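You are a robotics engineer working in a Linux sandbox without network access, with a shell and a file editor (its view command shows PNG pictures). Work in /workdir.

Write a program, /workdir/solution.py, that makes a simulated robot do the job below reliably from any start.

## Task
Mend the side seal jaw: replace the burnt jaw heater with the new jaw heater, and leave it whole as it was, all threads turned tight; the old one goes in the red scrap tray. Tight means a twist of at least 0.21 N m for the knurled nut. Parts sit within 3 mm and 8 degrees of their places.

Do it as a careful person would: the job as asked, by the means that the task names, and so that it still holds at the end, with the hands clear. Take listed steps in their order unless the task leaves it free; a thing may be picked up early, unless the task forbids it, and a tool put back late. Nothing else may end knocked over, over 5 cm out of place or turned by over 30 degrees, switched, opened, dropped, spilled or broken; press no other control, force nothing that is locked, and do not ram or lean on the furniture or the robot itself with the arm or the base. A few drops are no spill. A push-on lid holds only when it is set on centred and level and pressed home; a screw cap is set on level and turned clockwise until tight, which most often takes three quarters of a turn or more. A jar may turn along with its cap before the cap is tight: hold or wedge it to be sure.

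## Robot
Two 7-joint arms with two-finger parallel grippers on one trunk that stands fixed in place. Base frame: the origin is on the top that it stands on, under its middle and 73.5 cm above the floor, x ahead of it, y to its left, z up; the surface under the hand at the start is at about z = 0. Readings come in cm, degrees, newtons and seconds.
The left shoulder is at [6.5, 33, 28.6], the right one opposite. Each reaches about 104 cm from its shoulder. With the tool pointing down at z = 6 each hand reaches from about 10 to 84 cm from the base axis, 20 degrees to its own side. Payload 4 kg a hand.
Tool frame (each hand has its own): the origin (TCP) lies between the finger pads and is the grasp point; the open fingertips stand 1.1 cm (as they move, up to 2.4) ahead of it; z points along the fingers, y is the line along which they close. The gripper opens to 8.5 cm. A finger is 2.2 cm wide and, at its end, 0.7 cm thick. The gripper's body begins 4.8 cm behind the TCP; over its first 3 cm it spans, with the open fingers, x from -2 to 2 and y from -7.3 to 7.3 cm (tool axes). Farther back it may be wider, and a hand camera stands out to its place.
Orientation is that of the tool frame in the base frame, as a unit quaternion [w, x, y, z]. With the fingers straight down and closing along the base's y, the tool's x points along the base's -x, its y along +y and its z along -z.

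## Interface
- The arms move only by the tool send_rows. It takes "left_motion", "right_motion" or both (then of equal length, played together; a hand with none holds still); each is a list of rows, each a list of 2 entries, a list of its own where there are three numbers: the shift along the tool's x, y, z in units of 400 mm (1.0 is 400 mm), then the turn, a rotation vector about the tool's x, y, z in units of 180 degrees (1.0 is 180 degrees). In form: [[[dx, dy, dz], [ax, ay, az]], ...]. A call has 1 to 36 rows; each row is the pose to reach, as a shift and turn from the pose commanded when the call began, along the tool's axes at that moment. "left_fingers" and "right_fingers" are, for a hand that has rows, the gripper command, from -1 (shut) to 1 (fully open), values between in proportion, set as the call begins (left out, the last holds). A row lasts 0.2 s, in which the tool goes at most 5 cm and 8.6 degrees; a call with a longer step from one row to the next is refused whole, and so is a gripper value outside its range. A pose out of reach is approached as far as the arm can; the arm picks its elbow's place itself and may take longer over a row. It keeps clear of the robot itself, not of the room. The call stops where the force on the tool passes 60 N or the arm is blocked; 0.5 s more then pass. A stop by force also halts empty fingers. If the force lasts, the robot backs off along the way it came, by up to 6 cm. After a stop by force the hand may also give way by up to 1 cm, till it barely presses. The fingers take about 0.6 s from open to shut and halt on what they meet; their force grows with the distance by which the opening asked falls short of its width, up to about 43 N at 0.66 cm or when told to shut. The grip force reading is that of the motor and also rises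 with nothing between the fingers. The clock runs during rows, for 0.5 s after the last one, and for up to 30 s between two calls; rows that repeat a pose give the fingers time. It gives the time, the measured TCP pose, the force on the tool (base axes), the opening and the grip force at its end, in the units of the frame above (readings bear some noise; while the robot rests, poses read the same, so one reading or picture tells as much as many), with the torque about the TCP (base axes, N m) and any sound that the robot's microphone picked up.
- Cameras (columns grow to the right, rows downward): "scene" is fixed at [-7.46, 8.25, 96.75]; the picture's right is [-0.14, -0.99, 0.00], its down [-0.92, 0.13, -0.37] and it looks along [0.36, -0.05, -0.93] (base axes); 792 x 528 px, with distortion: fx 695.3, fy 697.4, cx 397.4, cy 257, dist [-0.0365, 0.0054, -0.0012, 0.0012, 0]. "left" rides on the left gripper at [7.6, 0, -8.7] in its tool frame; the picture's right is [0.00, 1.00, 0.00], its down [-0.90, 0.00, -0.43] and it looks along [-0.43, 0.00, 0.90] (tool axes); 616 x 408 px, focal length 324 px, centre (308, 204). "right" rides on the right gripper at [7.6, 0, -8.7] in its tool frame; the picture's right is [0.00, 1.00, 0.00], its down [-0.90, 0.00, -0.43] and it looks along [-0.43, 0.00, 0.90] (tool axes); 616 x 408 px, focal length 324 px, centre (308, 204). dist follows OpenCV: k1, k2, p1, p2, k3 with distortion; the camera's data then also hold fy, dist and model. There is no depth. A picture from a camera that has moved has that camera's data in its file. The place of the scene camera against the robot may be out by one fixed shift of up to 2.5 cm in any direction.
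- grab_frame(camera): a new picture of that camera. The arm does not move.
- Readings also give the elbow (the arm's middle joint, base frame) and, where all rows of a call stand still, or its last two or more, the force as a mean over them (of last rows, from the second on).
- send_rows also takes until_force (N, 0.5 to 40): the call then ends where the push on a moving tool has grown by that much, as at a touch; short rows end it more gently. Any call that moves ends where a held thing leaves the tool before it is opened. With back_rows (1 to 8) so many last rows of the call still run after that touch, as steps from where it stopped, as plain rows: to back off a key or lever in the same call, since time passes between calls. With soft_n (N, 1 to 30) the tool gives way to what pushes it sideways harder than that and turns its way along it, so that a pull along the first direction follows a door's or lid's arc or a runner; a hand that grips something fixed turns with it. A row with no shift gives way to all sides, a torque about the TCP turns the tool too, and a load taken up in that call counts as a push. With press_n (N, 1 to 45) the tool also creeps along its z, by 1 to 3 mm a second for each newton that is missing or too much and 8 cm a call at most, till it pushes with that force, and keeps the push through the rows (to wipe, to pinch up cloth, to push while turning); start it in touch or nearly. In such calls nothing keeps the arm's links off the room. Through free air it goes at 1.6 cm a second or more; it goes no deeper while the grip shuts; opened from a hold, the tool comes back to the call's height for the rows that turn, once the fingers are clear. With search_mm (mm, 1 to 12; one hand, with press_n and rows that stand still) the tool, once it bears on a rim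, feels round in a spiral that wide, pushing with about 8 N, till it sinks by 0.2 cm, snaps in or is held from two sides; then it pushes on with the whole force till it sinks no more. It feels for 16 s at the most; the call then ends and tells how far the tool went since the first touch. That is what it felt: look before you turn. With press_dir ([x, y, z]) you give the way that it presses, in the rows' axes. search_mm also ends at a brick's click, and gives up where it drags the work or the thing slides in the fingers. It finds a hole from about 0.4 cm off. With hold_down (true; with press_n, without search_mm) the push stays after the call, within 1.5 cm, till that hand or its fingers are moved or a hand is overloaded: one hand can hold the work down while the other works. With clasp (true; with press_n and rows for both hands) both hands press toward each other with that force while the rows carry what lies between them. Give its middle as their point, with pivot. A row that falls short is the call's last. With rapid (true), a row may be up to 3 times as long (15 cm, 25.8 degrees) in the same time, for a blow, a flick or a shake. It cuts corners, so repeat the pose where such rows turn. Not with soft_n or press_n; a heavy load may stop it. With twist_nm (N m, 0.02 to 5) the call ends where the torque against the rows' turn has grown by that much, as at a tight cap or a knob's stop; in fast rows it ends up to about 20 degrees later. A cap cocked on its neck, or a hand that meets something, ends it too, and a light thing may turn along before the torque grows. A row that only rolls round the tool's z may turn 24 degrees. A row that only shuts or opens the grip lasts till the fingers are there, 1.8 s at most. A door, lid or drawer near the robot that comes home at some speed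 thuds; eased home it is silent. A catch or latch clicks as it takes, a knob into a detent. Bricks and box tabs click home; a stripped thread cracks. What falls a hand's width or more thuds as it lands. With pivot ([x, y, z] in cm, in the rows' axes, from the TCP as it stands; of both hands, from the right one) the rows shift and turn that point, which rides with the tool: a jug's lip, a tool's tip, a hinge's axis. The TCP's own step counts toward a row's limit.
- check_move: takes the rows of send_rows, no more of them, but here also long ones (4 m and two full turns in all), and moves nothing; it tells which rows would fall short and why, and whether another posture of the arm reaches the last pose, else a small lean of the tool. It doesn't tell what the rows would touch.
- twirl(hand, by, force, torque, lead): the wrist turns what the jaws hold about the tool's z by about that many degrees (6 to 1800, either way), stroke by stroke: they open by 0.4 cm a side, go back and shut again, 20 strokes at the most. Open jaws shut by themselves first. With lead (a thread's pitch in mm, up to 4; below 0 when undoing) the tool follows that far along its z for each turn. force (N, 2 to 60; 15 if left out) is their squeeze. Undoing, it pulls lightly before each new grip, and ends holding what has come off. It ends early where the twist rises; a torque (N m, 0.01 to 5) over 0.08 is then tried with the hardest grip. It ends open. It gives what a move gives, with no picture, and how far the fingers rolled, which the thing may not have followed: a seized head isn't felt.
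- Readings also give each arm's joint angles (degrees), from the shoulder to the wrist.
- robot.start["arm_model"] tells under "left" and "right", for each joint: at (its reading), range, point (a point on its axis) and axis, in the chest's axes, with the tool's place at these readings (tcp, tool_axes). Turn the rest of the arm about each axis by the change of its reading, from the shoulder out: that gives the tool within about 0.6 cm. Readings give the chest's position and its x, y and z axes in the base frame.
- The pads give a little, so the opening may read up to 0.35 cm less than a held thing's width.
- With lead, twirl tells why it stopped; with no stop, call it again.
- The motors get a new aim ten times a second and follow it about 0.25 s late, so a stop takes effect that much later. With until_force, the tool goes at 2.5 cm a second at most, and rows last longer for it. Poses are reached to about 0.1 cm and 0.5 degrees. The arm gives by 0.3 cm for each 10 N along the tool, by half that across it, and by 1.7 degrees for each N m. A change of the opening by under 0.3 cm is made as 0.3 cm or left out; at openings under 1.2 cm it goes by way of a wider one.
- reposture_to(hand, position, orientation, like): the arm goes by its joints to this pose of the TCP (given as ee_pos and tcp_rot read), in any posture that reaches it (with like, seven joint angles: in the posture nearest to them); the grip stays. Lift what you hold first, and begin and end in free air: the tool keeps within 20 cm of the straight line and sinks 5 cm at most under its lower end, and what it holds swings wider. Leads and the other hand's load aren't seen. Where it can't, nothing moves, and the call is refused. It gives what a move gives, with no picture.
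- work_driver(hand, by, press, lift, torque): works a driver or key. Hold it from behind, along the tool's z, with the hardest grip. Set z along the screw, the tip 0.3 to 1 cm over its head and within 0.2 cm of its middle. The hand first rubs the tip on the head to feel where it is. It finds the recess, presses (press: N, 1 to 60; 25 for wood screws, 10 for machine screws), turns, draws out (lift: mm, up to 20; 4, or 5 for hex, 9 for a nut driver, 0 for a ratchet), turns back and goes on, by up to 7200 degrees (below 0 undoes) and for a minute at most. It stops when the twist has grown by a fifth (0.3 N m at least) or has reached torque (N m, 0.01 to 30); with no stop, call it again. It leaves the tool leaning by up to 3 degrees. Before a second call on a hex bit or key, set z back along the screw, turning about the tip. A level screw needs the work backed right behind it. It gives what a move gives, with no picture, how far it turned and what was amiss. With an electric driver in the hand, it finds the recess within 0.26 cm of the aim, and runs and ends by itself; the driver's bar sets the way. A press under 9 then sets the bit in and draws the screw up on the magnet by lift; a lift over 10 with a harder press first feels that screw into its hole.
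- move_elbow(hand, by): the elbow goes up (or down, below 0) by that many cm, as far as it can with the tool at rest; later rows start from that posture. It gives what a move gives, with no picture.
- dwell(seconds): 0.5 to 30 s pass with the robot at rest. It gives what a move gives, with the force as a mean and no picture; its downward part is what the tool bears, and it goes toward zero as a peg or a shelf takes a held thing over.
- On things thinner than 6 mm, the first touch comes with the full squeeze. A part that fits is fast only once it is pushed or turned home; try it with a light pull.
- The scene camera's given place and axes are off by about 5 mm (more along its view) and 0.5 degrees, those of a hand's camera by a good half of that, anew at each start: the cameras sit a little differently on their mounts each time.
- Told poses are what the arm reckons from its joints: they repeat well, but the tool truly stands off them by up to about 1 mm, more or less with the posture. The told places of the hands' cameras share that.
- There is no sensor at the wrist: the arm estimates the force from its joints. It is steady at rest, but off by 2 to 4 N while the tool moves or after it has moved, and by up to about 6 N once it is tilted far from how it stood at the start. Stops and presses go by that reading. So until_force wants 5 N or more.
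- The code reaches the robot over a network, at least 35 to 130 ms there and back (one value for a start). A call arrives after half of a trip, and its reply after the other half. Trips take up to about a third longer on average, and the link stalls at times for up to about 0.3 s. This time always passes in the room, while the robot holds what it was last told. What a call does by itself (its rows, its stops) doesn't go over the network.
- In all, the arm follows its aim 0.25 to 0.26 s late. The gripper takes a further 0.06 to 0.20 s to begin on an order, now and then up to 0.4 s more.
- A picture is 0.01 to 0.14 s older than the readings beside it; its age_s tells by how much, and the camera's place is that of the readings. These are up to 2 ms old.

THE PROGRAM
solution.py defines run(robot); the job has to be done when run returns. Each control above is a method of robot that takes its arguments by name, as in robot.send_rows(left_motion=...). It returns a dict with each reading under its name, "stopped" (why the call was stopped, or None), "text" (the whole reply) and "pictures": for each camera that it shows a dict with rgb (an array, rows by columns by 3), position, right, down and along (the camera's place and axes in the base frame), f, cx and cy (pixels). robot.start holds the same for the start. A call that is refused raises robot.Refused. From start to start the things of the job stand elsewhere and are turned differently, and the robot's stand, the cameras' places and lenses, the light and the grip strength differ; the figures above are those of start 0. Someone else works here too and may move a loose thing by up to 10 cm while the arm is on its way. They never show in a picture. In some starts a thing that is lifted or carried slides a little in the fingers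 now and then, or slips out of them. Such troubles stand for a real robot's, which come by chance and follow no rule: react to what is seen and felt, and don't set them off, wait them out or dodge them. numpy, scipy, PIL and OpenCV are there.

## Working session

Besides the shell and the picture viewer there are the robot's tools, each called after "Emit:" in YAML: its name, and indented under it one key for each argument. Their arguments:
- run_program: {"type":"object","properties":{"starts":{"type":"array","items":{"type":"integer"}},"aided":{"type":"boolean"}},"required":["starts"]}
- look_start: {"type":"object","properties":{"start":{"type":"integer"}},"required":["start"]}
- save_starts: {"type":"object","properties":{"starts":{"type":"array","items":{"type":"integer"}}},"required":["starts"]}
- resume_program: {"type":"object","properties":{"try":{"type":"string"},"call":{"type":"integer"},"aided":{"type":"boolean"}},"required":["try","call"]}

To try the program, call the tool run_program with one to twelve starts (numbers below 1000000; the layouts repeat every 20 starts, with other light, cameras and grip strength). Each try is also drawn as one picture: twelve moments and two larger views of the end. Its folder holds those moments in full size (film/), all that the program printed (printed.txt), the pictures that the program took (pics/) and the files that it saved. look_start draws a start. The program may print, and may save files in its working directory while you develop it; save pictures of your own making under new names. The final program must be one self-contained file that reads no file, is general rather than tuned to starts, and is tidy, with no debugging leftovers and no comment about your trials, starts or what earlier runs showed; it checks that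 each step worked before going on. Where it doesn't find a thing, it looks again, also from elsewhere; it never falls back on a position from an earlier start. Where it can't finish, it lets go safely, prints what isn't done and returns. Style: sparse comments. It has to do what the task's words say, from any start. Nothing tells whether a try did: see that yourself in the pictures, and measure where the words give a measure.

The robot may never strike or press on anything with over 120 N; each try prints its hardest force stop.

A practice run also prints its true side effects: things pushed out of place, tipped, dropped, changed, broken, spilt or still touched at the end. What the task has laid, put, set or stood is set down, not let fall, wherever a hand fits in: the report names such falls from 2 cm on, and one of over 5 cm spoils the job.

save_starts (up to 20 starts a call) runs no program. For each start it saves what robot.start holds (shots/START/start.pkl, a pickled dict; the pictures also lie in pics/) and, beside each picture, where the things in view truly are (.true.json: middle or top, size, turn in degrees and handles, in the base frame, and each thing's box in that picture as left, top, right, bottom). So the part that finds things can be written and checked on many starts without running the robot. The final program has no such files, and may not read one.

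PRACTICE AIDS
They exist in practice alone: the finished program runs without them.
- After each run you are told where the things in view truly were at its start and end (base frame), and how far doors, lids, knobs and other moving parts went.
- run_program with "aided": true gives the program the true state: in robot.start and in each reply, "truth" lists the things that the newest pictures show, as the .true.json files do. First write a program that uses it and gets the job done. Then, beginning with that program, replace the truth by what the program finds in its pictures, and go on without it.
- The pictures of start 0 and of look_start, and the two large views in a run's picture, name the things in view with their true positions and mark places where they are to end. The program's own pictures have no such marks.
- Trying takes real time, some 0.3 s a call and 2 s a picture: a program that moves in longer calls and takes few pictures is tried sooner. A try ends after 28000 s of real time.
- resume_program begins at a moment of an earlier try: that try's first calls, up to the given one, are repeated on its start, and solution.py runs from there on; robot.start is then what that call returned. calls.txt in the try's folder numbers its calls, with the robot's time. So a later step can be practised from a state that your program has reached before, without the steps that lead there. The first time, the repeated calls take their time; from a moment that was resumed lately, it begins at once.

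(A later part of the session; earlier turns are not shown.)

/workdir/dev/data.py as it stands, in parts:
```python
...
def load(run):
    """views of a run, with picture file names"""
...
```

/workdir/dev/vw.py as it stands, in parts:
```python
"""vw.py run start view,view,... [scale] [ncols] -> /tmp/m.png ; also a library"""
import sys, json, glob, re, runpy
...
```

View /tmp/chk.png

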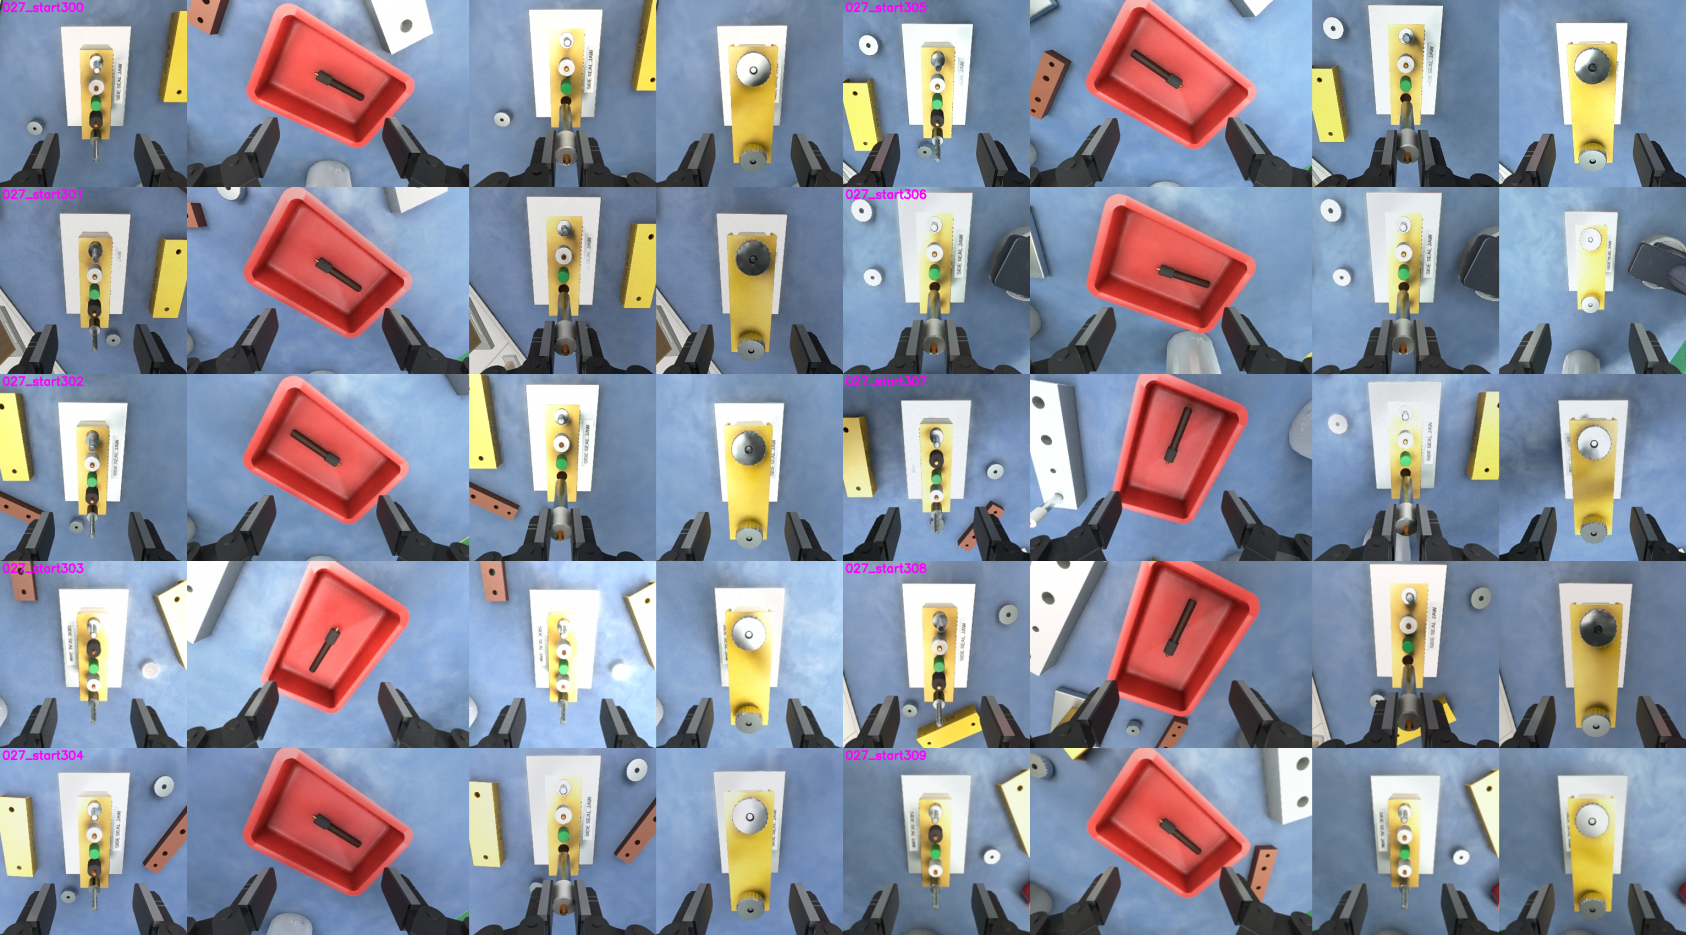

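Emit:
run_program:
  starts: [310,311,312,313,314,315,316,317,318,319]

```text
start 310: the program ran to its end; ended at 786 s after 339 calls; force stops 0; side effects: none; picture: runs/028_start310/film.png
truly, at the start (base frame, cm): side seal jaw middle [28.6, 1.2, 7.2], turned -146.0 degrees; jaw heater middle [43.2, -13.8, 5.0], turned -103.0 degrees; jaw heater middle [26.9, 0.0, 7.2], turned -146.0 degrees; heat probe middle [28.6, 1.2, 7.9], turned -146.0 degrees; terminal bar middle [28.6, 1.2, 11.8], turned -146.0 degrees; heat guard middle [28.6, 1.2, 11.5], turned -146.0 degrees; knurled nut middle [32.4, 3.8, 13.7], turned -146.0 degrees; knurled nut middle [24.8, -1.4, 13.7], turned -146.0 degrees; burnt jaw heater middle [30.4, 2.4, 7.2], turned -146.0 degrees; leaflet middle [60.0, 6.6, 13.3], turned -93.0 degrees; heater holder middle [41.7, -20.4, 1.7], turned -103.0 degrees; scrap tray middle [25.5, -22.0, 2.5], turned -90.0 degrees
truly, at the end (base frame, cm): side seal jaw middle [28.6, 1.3, 7.2], turned -145.0 degrees; jaw heater middle [30.4, 2.5, 7.2], turned -16.0 degrees; jaw heater middle [26.9, 0.0, 7.2], turned -145.0 degrees; heat probe middle [28.7, 1.2, 7.9], turned -145.0 degrees; terminal bar middle [28.6, 1.3, 11.7], turned -145.0 degrees; heat guard middle [28.6, 1.3, 11.5], turned -145.0 degrees; knurled nut middle [32.4, 3.9, 13.7], turned 134.0 degrees; knurled nut middle [24.9, -1.3, 13.7], turned -62.0 degrees; burnt jaw heater middle [25.5, -23.5, 1.1], turned -123.0 degrees; scrap tray middle [25.5, -22.0, 2.5], turned -90.0 degrees; leaflet middle [60.0, 6.6, 13.3], turned -93.0 degrees; heater holder middle [41.7, -20.4, 1.7], turned -103.0 degrees
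The heater is replaced and both nuts are tight.

start 311: the program ran to its end; ended at 780 s after 334 calls; force stops 0; side effects: none; picture: runs/028_start311/film.png
truly, at the start (base frame, cm): side seal jaw middle [26.7, 13.1, 7.2], turned -129.0 degrees; jaw heater middle [45.6, -13.8, 5.0], turned -101.0 degrees; terminal bar middle [26.7, 13.1, 11.8], turned -129.0 degrees; heat guard middle [26.7, 13.1, 11.5], turned -129.0 degrees; knurled nut middle [29.6, 16.7, 13.7], turned -129.0 degrees; knurled nut middle [23.8, 9.5, 13.7], turned -129.0 degrees; red scrap tray top [25.5, -17.0, 0.4], turned -90.0 degrees; scrap tray middle [25.5, -17.0, 2.5], turned -90.0 degrees; heater holder middle [44.3, -20.4, 1.7], turned -101.0 degrees; leaflet middle [57.5, 22.4, 13.3], turned -79.0 degrees
truly, at the end (base frame, cm): side seal jaw middle [26.7, 13.1, 7.2], turned -129.0 degrees; terminal bar middle [26.8, 13.1, 11.7], turned -129.0 degrees; heat guard middle [26.7, 13.0, 11.5], turned -129.0 degrees; knurled nut middle [29.6, 16.7, 13.7], turned 160.0 degrees; knurled nut middle [23.8, 9.5, 13.7], turned 37.0 degrees; burnt jaw heater middle [25.5, -18.9, 1.1], turned -66.0 degrees; red scrap tray top [25.5, -17.0, 0.4], turned -90.0 degrees; leaflet middle [57.5, 22.4, 13.3], turned -79.0 degrees; scrap tray middle [25.5, -17.0, 2.5], turned -90.0 degrees
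The heater is replaced and both nuts are tight.

start 312: the program ran to its end; ended at 849 s after 391 calls; force stops 0; side effects: none; picture: runs/028_start312/film.png
truly, at the start (base frame, cm): side seal jaw middle [42.2, 4.0, 7.2], turned -106.0 degrees; jaw heater middle [40.2, -14.6, 5.0], turned -68.0 degrees; jaw heater middle [41.6, 2.0, 7.2], turned -106.0 degrees; heat probe middle [42.2, 4.0, 7.9], turned -106.0 degrees; terminal bar middle [42.2, 4.0, 11.8], turned -106.0 degrees; heat guard middle [42.2, 4.0, 11.5], turned -106.0 degrees; knurled nut middle [43.5, 8.4, 13.7], turned -106.0 degrees; knurled nut middle [40.9, -0.4, 13.7], turned -106.0 degrees; burnt jaw heater middle [42.8, 6.0, 7.2], turned -106.0 degrees; leaflet middle [60.5, 9.6, 13.3], turned -90.0 degrees; heater holder middle [42.7, -20.8, 1.7], turned -68.0 degrees; scrap tray middle [22.7, -6.9, 2.5], turned 47.0 degrees
truly, at the end (base frame, cm): side seal jaw middle [41.4, 3.9, 7.2], turned -111.0 degrees; jaw heater middle [42.2, 5.8, 7.2], turned -134.0 degrees; jaw heater middle [40.7, 1.9, 7.2], turned -119.0 degrees; heat probe middle [41.4, 3.9, 7.9], turned -177.0 degrees; terminal bar middle [41.4, 3.8, 11.7], turned -112.0 degrees; heat guard middle [41.5, 3.9, 11.5], turned -112.0 degrees; knurled nut middle [43.1, 8.2, 13.7], turned -123.0 degrees; knurled nut middle [39.8, -0.4, 13.7], turned 81.0 degrees; leaflet middle [60.5, 9.6, 13.3], turned -90.0 degrees; scrap tray middle [22.7, -6.9, 2.5], turned 47.0 degrees; heater holder middle [42.7, -20.8, 1.7], turned -68.0 degrees
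the second nut does not go in; trying again
The heater is replaced and both nuts are tight.

start 313: the program ran to its end; ended at 793 s after 341 calls; force stops 0; side effects: none; picture: runs/028_start313/film.png
truly, at the start (base frame, cm): side seal jaw middle [26.2, 29.3, 7.2], turned -49.0 degrees; jaw heater middle [47.8, -6.7, 5.0], turned -92.0 degrees; jaw heater middle [27.5, 27.7, 7.2], turned -49.0 degrees; heat probe middle [26.2, 29.3, 7.9], turned -49.0 degrees; terminal bar middle [26.2, 29.3, 11.8], turned -49.0 degrees; heat guard middle [26.2, 29.3, 11.5], turned -49.0 degrees; knurled nut middle [23.2, 32.8, 13.7], turned -49.0 degrees; knurled nut middle [29.2, 25.8, 13.7], turned -49.0 degrees; burnt jaw heater middle [24.8, 30.9, 7.2], turned -49.0 degrees; red scrap tray top [28.1, 2.3, 0.4], turned -91.0 degrees; scrap tray middle [28.1, 2.3, 2.5], turned -91.0 degrees; heater holder middle [47.5, -13.5, 1.7], turned -92.0 degrees; leaflet middle [62.7, 26.9, 13.3], turned -88.0 degrees
truly, at the end (base frame, cm): side seal jaw middle [26.2, 29.3, 7.2], turned -49.0 degrees; jaw heater middle [24.8, 31.0, 7.2], turned 7.0 degrees; jaw heater middle [27.6, 27.8, 7.2], turned -49.0 degrees; heat probe middle [26.2, 29.4, 7.9], turned -49.0 degrees; terminal bar middle [26.2, 29.3, 11.7], turned -50.0 degrees; heat guard middle [26.2, 29.5, 11.5], turned -49.0 degrees; knurled nut middle [23.2, 32.8, 13.7], turned 12.0 degrees; knurled nut middle [29.2, 25.8, 13.7], turned 129.0 degrees; burnt jaw heater middle [28.0, 3.8, 1.1], turned 90.0 degrees; red scrap tray top [28.1, 2.3, 0.4], turned -91.0 degrees; scrap tray middle [28.1, 2.3, 2.5], turned -91.0 degrees; leaflet middle [62.7, 26.9, 13.3], turned -88.0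 degrees
The heater is replaced and both nuts are tight.

start 314: the program ran to its end; ended at 813 s after 366 calls; force stops 0; side effects: none; picture: runs/028_start314/film.png
truly, at the start (base frame, cm): side seal jaw middle [30.0, 30.4, 7.2], turned -111.0 degrees; jaw heater middle [42.3, -1.4, 5.0], turned -53.0 degrees; terminal bar middle [30.0, 30.4, 11.8], turned -111.0 degrees; heat guard middle [30.0, 30.4, 11.5], turned -111.0 degrees; knurled nut middle [31.7, 34.7, 13.7], turned -111.0 degrees; knurled nut middle [28.4, 26.1, 13.7], turned -111.0 degrees; red scrap tray top [30.5, -7.0, 0.4], turned -90.0 degrees; scrap tray middle [30.5, -7.0, 2.5], turned -90.0 degrees; heater holder middle [46.4, -6.8, 1.7], turned -53.0 degrees; leaflet middle [53.6, 32.9, 13.3], turned -100.0 degrees
truly, at the end (base frame, cm): side seal jaw middle [30.1, 30.4, 7.2], turned -111.0 degrees; terminal bar middle [30.1, 30.4, 11.7], turned -111.0 degrees; heat guard middle [30.1, 30.4, 11.5], turned -111.0 degrees; knurled nut middle [31.7, 34.7, 13.7], turned 155.0 degrees; knurled nut middle [28.4, 26.1, 13.7], turned 67.0 degrees; burnt jaw heater middle [30.5, -4.5, 1.1], turned 45.0 degrees; red scrap tray top [30.5, -7.0, 0.4], turned -90.0 degrees; leaflet middle [53.6, 32.9, 13.3], turned -100.0 degrees
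the terminal bar is not between the fingers; trying again
The heater is replaced and both nuts are tight.

start 315: the program ran to its end; ended at 828 s after 404 calls; force stops 0; side effects: none; picture: runs/028_start315/film.png
truly, at the start (base frame, cm): side seal jaw middle [33.4, 0.2, 7.2], turned -168.0 degrees; jaw heater middle [47.0, -16.3, 5.0], turned -107.0 degrees; jaw heater middle [31.4, -0.2, 7.2], turned -168.0 degrees; heat probe middle [33.4, 0.2, 7.9], turned -168.0 degrees; heat guard middle [33.4, 0.2, 11.5], turned -168.0 degrees; knurled nut middle [37.9, 1.2, 13.7], turned -168.0 degrees; knurled nut middle [28.9, -0.8, 13.7], turned -168.0 degrees; burnt jaw heater middle [35.5, 0.6, 7.2], turned -168.0 degrees; red scrap tray top [30.5, -27.0, 0.4], turned -90.0 degrees; heater holder middle [45.0, -22.8, 1.7], turned -107.0 degrees; scrap tray middle [30.5, -27.0, 2.5], turned -90.0 degrees; leaflet middle [63.0, -5.0, 13.3], turned -94.0 degrees
truly, at the end (base frame, cm): side seal jaw middle [33.4, 0.2, 7.2], turned -168.0 degrees; jaw heater middle [45.3, -8.5, 0.7], turned -35.0 degrees; jaw heater middle [31.3, -0.3, 7.2], turned -168.0 degrees; heat probe middle [33.3, 0.2, 7.9], turned -91.0 degrees; terminal bar middle [44.6, 11.1, 0.8], turned -78.0 degrees; heat guard middle [27.9, 12.5, 1.4], turned -138.0 degrees; knurled nut middle [35.4, 10.7, 0.8], turned 157.0 degrees; knurled nut middle [20.4, -4.7, 0.8], turned -104.0 degrees; burnt jaw heater middle [30.4, -28.6, 1.1], turned -161.0 degrees; red scrap tray top [30.5, -27.0, 0.4], turned -90.0 degrees; leaflet middle [63.0, -5.0, 13.3], turned -94.0 degrees; heater holder middle [45.0, -22.8, 1.7], turned -107.0 degrees; scrap tray middle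 [30.5, -27.0, 2.5], turned -90.0 degrees
the new heater does not go in; trying again
the new heater does not go in; trying again
the new heater does not go in; trying again
the new heater does not go in; trying again
the new heater does not go in; trying again
the new heater does not go in; trying again
the new heater does not go in; trying again
the new heater does not go in; trying again
Stopped: it fails again and again. Not done: fit the new heater; fit the terminal bar; fit the heat guard; fit the first nut; fit the second nut.

start 316: the program ran to its end; ended at 863 s after 338 calls; force stops 0; side effects: none; picture: runs/028_start316/film.png
truly, at the start (base frame, cm): side seal jaw middle [24.0, 19.0, 7.2], turned -113.0 degrees; jaw heater middle [37.8, 1.9, 5.0], turned -67.0 degrees; jaw heater middle [23.2, 17.1, 7.2], turned -113.0 degrees; heat probe middle [24.0, 19.0, 7.9], turned -113.0 degrees; terminal bar middle [24.0, 19.0, 11.8], turned -113.0 degrees; heat guard middle [24.0, 19.0, 11.5], turned -113.0 degrees; knurled nut middle [25.8, 23.3, 13.7], turned -113.0 degrees; knurled nut middle [22.2, 14.8, 13.7], turned -113.0 degrees; burnt jaw heater middle [24.8, 21.0, 7.2], turned -113.0 degrees; leaflet middle [59.7, 16.9, 13.3], turned -86.0 degrees; heater holder middle [40.4, -4.3, 1.7], turned -67.0 degrees; scrap tray middle [25.5, -12.0, 2.5], turned -90.0 degrees
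truly, at the end (base frame, cm): side seal jaw middle [24.0, 19.0, 7.2], turned -113.0 degrees; jaw heater middle [24.8, 20.9, 7.2], turned -48.0 degrees; jaw heater middle [23.2, 17.1, 7.2], turned -113.0 degrees; heat probe middle [24.0, 19.0, 7.9], turned -113.0 degrees; terminal bar middle [24.0, 19.0, 11.7], turned -113.0 degrees; heat guard middle [24.1, 19.1, 11.5], turned -113.0 degrees; knurled nut middle [25.8, 23.3, 13.7], turned 52.0 degrees; knurled nut middle [22.2, 14.8, 13.7], turned -33.0 degrees; red scrap tray top [25.5, -12.0, 0.4], turned -90.0 degrees; heater holder middle [40.4, -4.3, 1.7], turned -67.0 degrees; leaflet middle [59.7, 16.9, 13.3], turned -86.0 degrees; scrap tray middle [25.5, -12.0, 2.5], turned -90.0 degrees
The heater is replaced and both nuts are tight.

start 317: the program ran to its end; ended at 805 s after 332 calls; force stops 0; side effects: none; picture: runs/028_start317/film.png
truly, at the start (base frame, cm): side seal jaw middle [33.4, 11.4, 7.2], turned -117.0 degrees; jaw heater middle [41.8, -17.9, 5.0], turned -84.0 degrees; heat guard middle [33.4, 11.4, 11.5], turned -117.0 degrees; knurled nut middle [35.5, 15.5, 13.7], turned -117.0 degrees; knurled nut middle [31.3, 7.3, 13.7], turned -117.0 degrees; red scrap tray top [29.2, -11.0, 0.4], turned 85.0 degrees; scrap tray middle [29.2, -11.0, 2.5], turned 85.0 degrees; leaflet middle [61.2, -1.4, 13.3], turned -89.0 degrees; heater holder middle [42.6, -24.6, 1.7], turned -84.0 degrees
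truly, at the end (base frame, cm): side seal jaw middle [33.5, 11.4, 7.2], turned -117.0 degrees; heat guard middle [33.5, 11.4, 11.5], turned -117.0 degrees; knurled nut middle [35.6, 15.5, 13.7], turned 148.0 degrees; knurled nut middle [31.4, 7.3, 13.7], turned -8.0 degrees; burnt jaw heater middle [29.0, -12.9, 1.1], turned -86.0 degrees; red scrap tray top [29.2, -11.0, 0.4], turned 85.0 degrees; leaflet middle [61.2, -1.4, 13.3], turned -89.0 degrees; scrap tray middle [29.2, -11.0, 2.5], turned 85.0 degrees
The heater is replaced and both nuts are tight.

start 318: the program ran to its end; ended at 744 s after 325 calls; force stops 0; side effects: none; picture: runs/028_start318/film.png
truly, at the start (base frame, cm): side seal jaw middle [30.6, 30.0, 7.2], turned -47.0 degrees; jaw heater middle [46.7, -1.5, 5.0], turned -93.0 degrees; jaw heater middle [32.0, 28.4, 7.2], turned -47.0 degrees; heat probe middle [30.6, 30.0, 7.9], turned -47.0 degrees; terminal bar middle [30.6, 30.0, 11.8], turned -47.0 degrees; heat guard middle [30.6, 30.0, 11.5], turned -47.0 degrees; knurled nut middle [27.5, 33.4, 13.7], turned -47.0 degrees; knurled nut middle [33.7, 26.6, 13.7], turned -47.0 degrees; burnt jaw heater middle [29.2, 31.5, 7.2], turned -47.0 degrees; red scrap tray top [33.1, 0.2, 0.4], turned 75.0 degrees; scrap tray middle [33.1, 0.2, 2.5], turned 75.0 degrees; heater holder middle [46.3, -8.2, 1.7], turned -93.0 degrees; leaflet middle [59.8, 24.9, 13.3], turned -84.0 degrees
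truly, at the end (base frame, cm): side seal jaw middle [30.5, 29.9, 7.2], turned -47.0 degrees; jaw heater middle [29.1, 31.4, 7.2], turned -101.0 degrees; jaw heater middle [31.9, 28.4, 7.2], turned -47.0 degrees; heat probe middle [30.5, 29.9, 7.9], turned -47.0 degrees; heat guard middle [30.5, 29.9, 11.5], turned -47.0 degrees; knurled nut middle [27.4, 33.3, 13.7], turned 176.0 degrees; knurled nut middle [33.7, 26.5, 13.7], turned 135.0 degrees; burnt jaw heater middle [33.5, 2.0, 1.1], turned 144.0 degrees; red scrap tray top [33.1, 0.2, 0.4], turned 75.0 degrees; leaflet middle [59.8, 24.9, 13.3], turned -84.0 degrees; scrap tray middle [33.1, 0.2, 2.5], turned 75.0 degrees
The heater is replaced and both nuts are tight.

start 319: the program ran to its end; ended at 735 s after 333 calls; force stops 0; side effects: none; picture: runs/028_start319/film.png
truly, at the start (base frame, cm): side seal jaw middle [25.5, 3.2, 7.2], turned -45.0 degrees; jaw heater middle [37.5, -12.7, 5.0], turned -97.0 degrees; terminal bar middle [25.5, 3.2, 11.8], turned -45.0 degrees; heat guard middle [25.5, 3.2, 11.5], turned -45.0 degrees; knurled nut middle [22.2, 6.5, 13.7], turned -45.0 degrees; knurled nut middle [28.7, -0.1, 13.7], turned -45.0 degrees; red scrap tray top [25.5, -17.0, 0.4], turned -90.0 degrees; leaflet middle [56.4, 24.6, 13.3], turned -102.0 degrees; heater holder middle [36.7, -19.4, 1.7], turned -97.0 degrees; scrap tray middle [25.5, -17.0, 2.5], turned -90.0 degrees
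truly, at the end (base frame, cm): side seal jaw middle [25.6, 3.2, 7.2], turned -45.0 degrees; heat guard middle [25.5, 3.1, 11.5], turned -45.0 degrees; knurled nut middle [22.3, 6.4, 13.7], turned -131.0 degrees; knurled nut middle [28.8, -0.1, 13.7], turned 53.0 degrees; burnt jaw heater middle [25.3, -18.9, 1.1], turned -139.0 degrees; red scrap tray top [25.5, -17.0, 0.4], turned -90.0 degrees; scrap tray middle [25.5, -17.0, 2.5], turned -90.0 degrees; heater holder middle [36.7, -19.4, 1.7], turned -97.0 degrees; leaflet middle [56.4, 24.6, 13.3], turned -102.0 degrees
The heater is replaced and both nuts are tight.
```

```bash
cd /workdir && cmp solution.py old/solution_final_3.py && echo same; ls runs/028_start315 runs/028_start315/pics | head -40; ls runs/028_start315/pics/*.png | wc -l; sed -n 165,260p runs/028_start315/calls.txt | cut -c1-220
```

```text
same
runs/028_start315:
calls.txt
film
film.png
pics
printed.txt
solution.py

runs/028_start315/pics:
000_left.json
000_left.png
000_right.json
000_right.png
000_scene.json
000_scene.png
004_right.json
004_right.png
008_left.json
008_left.png
013_left.json
013_left.png
016_left.json
016_left.png
018_left.json
018_left.png
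021_left.json
021_left.png
024_left.json
024_left.png
028_left.json
028_left.png
080_left.json
080_left.png
087_left.json
087_left.png
091_left.json
091_left.png
095_left.json
095_left.png
139_left.json
107
165 379.8 s send_rows
166 379.8 s grab_frame
167 383.4 s send_rows
168 383.5 s grab_frame
169 391.8 s send_rows
170 391.9 s grab_frame
171 393.0 s send_rows
172 395.5 s send_rows
173 398.1 s send_rows
174 400.1 s send_rows
175 400.1 s grab_frame
176 401.4 s send_rows
177 405.3 s send_rows
178 407.9 s send_rows
179 409.0 s send_rows
180 409.1 s grab_frame
181 411.3 s send_rows
182 412.0 s send_rows
183 413.4 s send_rows
184 415.8 s send_rows
185 415.9 s grab_frame
186 433.2 s send_rows
187 434.4 s send_rows
188 434.5 s grab_frame
189 435.8 s send_rows
190 436.6 s send_rows
191 436.6 s grab_frame
192 437.8 s send_rows
193 440.5 s send_rows
194 440.6 s grab_frame
195 457.9 s send_rows
196 459.1 s send_rows
197 459.2 s grab_frame
198 460.5 s send_rows
199 461.2 s send_rows
200 461.3 s grab_frame
201 462.5 s send_rows
202 465.5 s send_rows
203 465.6 s grab_frame
204 482.9 s send_rows
205 484.2 s send_rows
206 484.2 s grab_frame
207 485.8 s send_rows
208 486.5 s send_rows
209 486.6 s grab_frame
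210 487.8 s send_rows
211 489.4 s send_rows
212 489.4 s grab_frame
213 497.6 s send_rows
214 498.9 s send_rows
215 499.0 s grab_frame
216 500.6 s send_rows
217 501.4 s send_rows
218 501.4 s grab_frame
219 502.6 s send_rows
220 504.3 s send_rows
221 504.4 s grab_frame
222 511.5 s send_rows
223 512.8 s send_rows
224 512.9 s grab_frame
225 514.4 s send_rows
226 515.1 s send_rows
227 515.2 s grab_frame
228 516.4 s send_rows
229 518.2 s send_rows
230 518.3 s grab_frame
231 523.5 s send_rows
232 524.7 s send_rows
233 524.8 s grab_frame
234 526.2 s send_rows
235 527.0 s send_rows
236 527.1 s grab_frame
237 528.2 s send_rows
238 530.1 s send_rows
239 530.2 s grab_frame
240 539.4 s send_rows
241 540.6 s send_rows
242 540.7 s grab_frame
243 542.2 s send_rows
244 542.9 s send_rows
245 543.0 s grab_frame
246 544.2 s send_rows
247 546.0 s send_rows
248 546.1 s grab_frame
249 553.0 s send_rows
250 554.2 s send_rows
251 554.3 s grab_frame
252 555.8 s send_rows
253 556.5 s send_rows
254 556.6 s grab_frame
255 557.8 s send_rows
256 559.7 s send_rows
257 559.7 s grab_frame
258 568.6 s send_rows
259 569.8 s send_rows
260 569.9 s grab_frame
```

View /workdir/runs/028_start315/film.png

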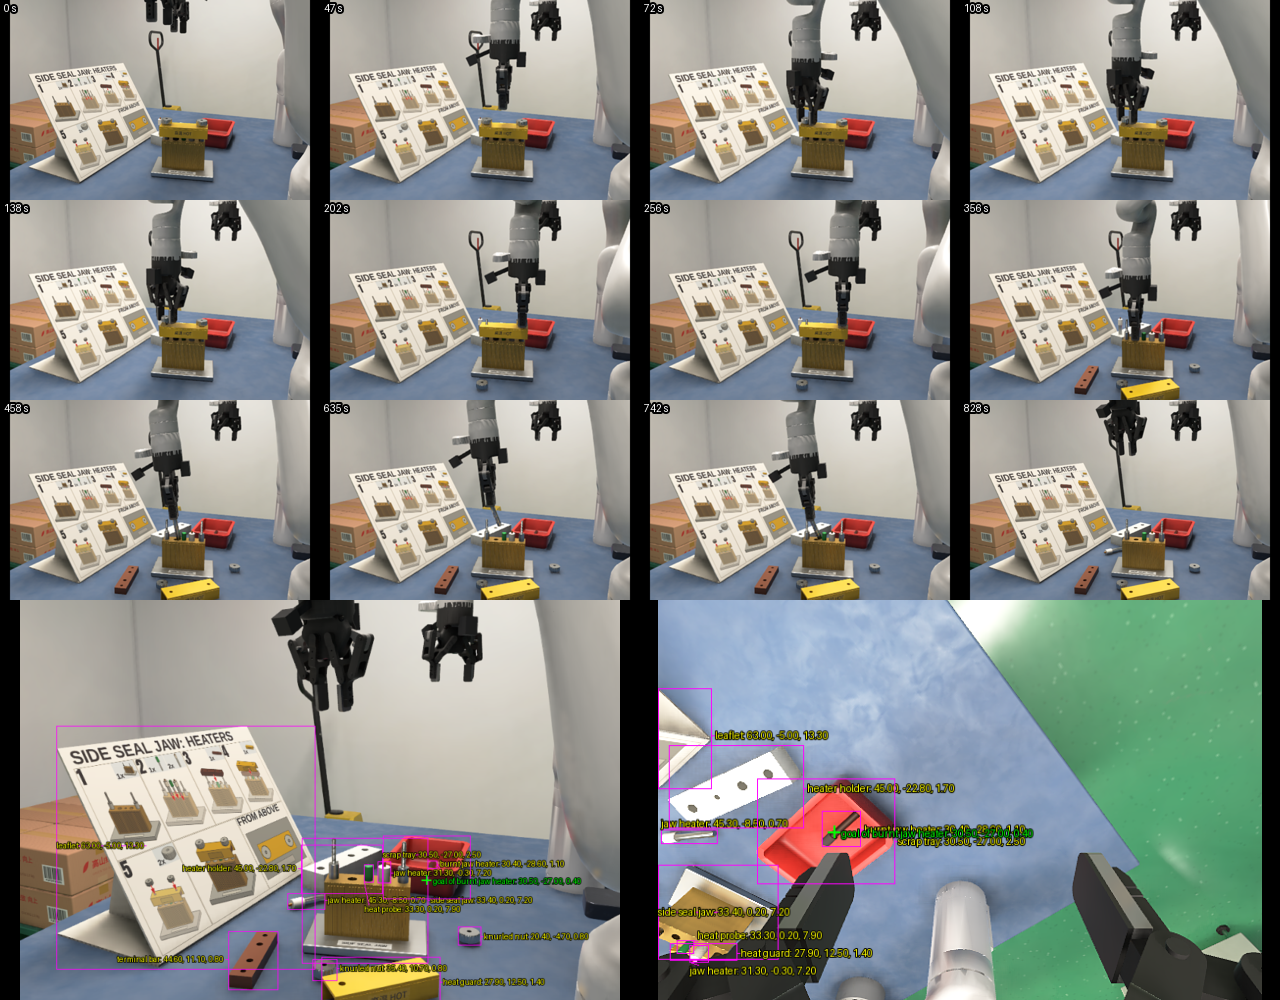

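```bash
cd /workdir && ls runs/028_start315/pics/*.png | sed 's/.*\///' | tr '\n' ' '; cat runs/028_start315/pics/187_left.json 2>/dev/null | head -30; cat dev/t36.py; ls dev
```

```text
000_left.png 000_right.png 000_scene.png 004_right.png 008_left.png 013_left.png 016_left.png 018_left.png 021_left.png 024_left.png 028_left.png 080_left.png 087_left.png 091_left.png 095_left.png 139_left.png 146_left.png 149_left.png 152_left.png 158_left.png 162_left.png 166_left.png 169_left.png 174_left.png 180_left.png 182_left.png 183_left.png 187_left.png 192_left.png 201_left.png 203_left.png 205_left.png 207_left.png 213_left.png 218_left.png 223_left.png 227_left.png 230_left.png 233_left.png 237_left.png 240_left.png 243_left.png 247_left.png 250_left.png 253_left.png 256_left.png 259_left.png 262_left.png 266_left.png 269_left.png 272_left.png 275_left.png 278_left.png 281_left.png 285_left.png 288_left.png 291_left.png 294_left.png 297_left.png 300_left.png 304_left.png 307_left.png 310_left.png 313_left.png 316_left.png 319_left.png 323_left.png 326_left.png 329_left.png 332_left.png 335_left.png 338_left.png 341_left.png 345_left.png 348_left.png 351_left.png 354_left.png 357_left.png 360_left.png 363_left.png 367_left.png 370_left.png 373_left.png 376_left.png 379_left.png 382_left.png 386_left.png 389_left.png 392_left.png 395_left.png 398_left.png 401_left.png 404_left.png 408_left.png 411_left.png 414_left.png 417_left.png 420_left.png 423_left.png 426_left.png 429_left.png 433_left.png 436_left.png 439_left.png 442_left.png 445_left.png 450_left.png {"position": [42.96, 2.38, 20.22], "right": [0.2163, -0.9763, 0.0045], "down": [-0.8815, -0.1933, 0.4307], "along": [-0.4197, -0.0972, -0.9025], "f": 324.5, "cx": 308.0, "cy": 204.0, "age_s": 0.039}import sys,re,glob,zlib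,pickle; sys.path.insert(0,'dev'); import vw, numpy as np, cv2
G=vw.code(); globals().update({k:G[k] for k in 'Pose Model turn best_fit heater_shape SLIDING SWINGING UP rating rod'.split()})
class Rb: start=dict(clock=0)
M=dict(A=rod(1.2,-4.3,1.8,'steel')+rod(1.59,1.8,3.64,'white')+rod(0.39,3.64,4.33,'steel'),
 B=rod(0.8,-4.3,-4.1,'steel')+rod(1.2,-4.1,1.72,'steel')+rod(1.57,1.72,3.76,'white')+rod(0.5,3.76,4.15,'steel'),
 C=rod(0.8,-4.3,-4.1,'steel')+rod(1.2,-4.1,1.72,'steel')+rod(1.59,1.72,3.55,'white')+rod(1.47,3.55,3.74,'white')+rod(0.5,3.74,4.15,'steel'))
D=[]
for st in (216,201,204,207,213,215,219,224,227,244):
    L=open(f'runs/025_start{st}/log.txt').read().splitlines(); R=vw.records(25,st)
    c=[re.search(r'call (\d+)',l)[1] for l in L if l.startswith('STEP fit the new')][0]
    job=G['Mender'](Rb); G['thaw'](job,pickle.loads(zlib.decompress(open(f'runs/025_start{st}/state_{c}.pkl','rb').read())))
    k=[int(L[i-1].split()[-1]) for i,l in enumerate(L) if l.startswith('hold new') and float(l.split()[5][:-1])>14][0]
    job.new.lost=True
    v=vw.view(G,R[k]); tool=v.tool; v=v.despite(job.bench.known())
    D.append((v,tool,min((tool.inverse().apply(np.array(t['centre'])) for t in R[k]['truth'] if t['name']=='jaw heater'),key=np.linalg.norm)))
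for name,sh in M.items():
    model=Model(sh)
    for wrong in (0,10,-10):
        res={r:[] for r in ((0.08,0),(0.05,0.005),(0.03,0.005))}; S=[]
        for v,tool,true in D:
            seat=Pose([0,0,1.7])*Pose(R=turn('y',wrong))*Pose([0,0,2.8],turn('x',180)); slid=[Pose(seat.p+z*UP,seat.R) for z in (0,-0.4,0.4,0.8,1.2)]
            F=[best_fit(model,[tool*g for g in slid],[v],SLIDING,axes=tool.R)]+[best_fit(model,[tool*Pose(R=turn('y',a))*g for g in slid[::2]],[v],SWINGING,axes=tool.R) for a in (0,7,-7,15,-15)]
            S.append(round(F[0][1],2))
            for (a,b) in res:
                p=max(F,key=lambda f:f[1]-(0 if f is F[0] else a+b*f[0].angle_to(tool*seat)))[0]; g=tool.inverse()*p
                res[a,b].append(f"{np.degrees(g.R[0,2]):3.0f}/{g.p[2]-true[2]:4.1f}")
        print(name,wrong,S)
        for r in res: print('    ',r,' '.join(res[r]))
chk.py
data.py
dbg.py
dl.py
e1.py
e2.py
e3.py
e4.py
e5.py
e6.py
e7.py
e8.py
e9.py
fake.py
lg.sh
lib0.py
mont.py
motion.py
shapes.py
summ.py
t1.py
t10.py
t11.py
t12.py
t2.py
t20.py
t21.py
t22.py
t23.py
t24.py
t25.py
t26.py
t27.py
t28.py
t29.py
t3.py
t30.py
t31.py
t32.py
t33.py
t34.py
t35.py
t36.py
t4.py
t5.py
t6.py
t7.py
t8.py
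t9.py
vision.py
vt.py
vw.py
x_drops.py
x_inject.py
```

```bash
cd /workdir && cat > dev/pm.py <<'E'
"""pm.py DIR n1,n2,... [ncols] [crop]: montage of a try's own pictures"""
import sys, glob, cv2, numpy as np, json
d=sys.argv[1]; ns=sys.argv[2].split(','); nc=int(sys.argv[3]) if len(sys.argv)>3 else 4
ims=[]
for n in ns:
    f=[f for f in glob.glob(f'/workdir/runs/{d}/pics/{int(n):03d}_*.png') if 'scene' not in f][0]
    im=cv2.imread(f)
    if len(sys.argv)>4: im=cv2.resize(im[130:400,218:398],None,fx=2,fy=2,interpolation=cv2.INTER_CUBIC)
    j=json.load(open(f[:-4]+'.json')); print(n,j['position'],round(np.degrees(np.arccos(-j['along'][2]))-25.5,1))
    cv2.putText(im,n,(4,20),0,0.7,(255,0,255),2); ims.append(im)
while len(ims)%nc: ims.append(ims[0]*0)
cv2.imwrite('/tmp/m.png',np.vstack([np.hstack(ims[i:i+nc]) for i in range(0,len(ims),nc)]))
E
python3 dev/pm.py 028_start315 218,223,227,230,233,237,240,243,247,256,304,408 4 c
```

```text
218 [42.96, 2.26, 28.32] 0.0
223 [44.16, 2.51, 25.3] 6.7
227 [44.54, 3.07, 25.13] 6.9
230 [44.21, 2.5, 27.69] 6.5
233 [44.37, 2.63, 25.22] 6.3
237 [44.36, 3.18, 25.04] 6.6
240 [44.48, 2.66, 27.77] 6.6
243 [44.6, 2.61, 25.02] 6.7
247 [45.03, 3.21, 24.8] 6.5
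256 [44.86, 3.0, 24.85] 6.2
304 [44.88, 3.19, 24.7] 6.2
408 [45.51, 2.89, 24.44] 6.5
```

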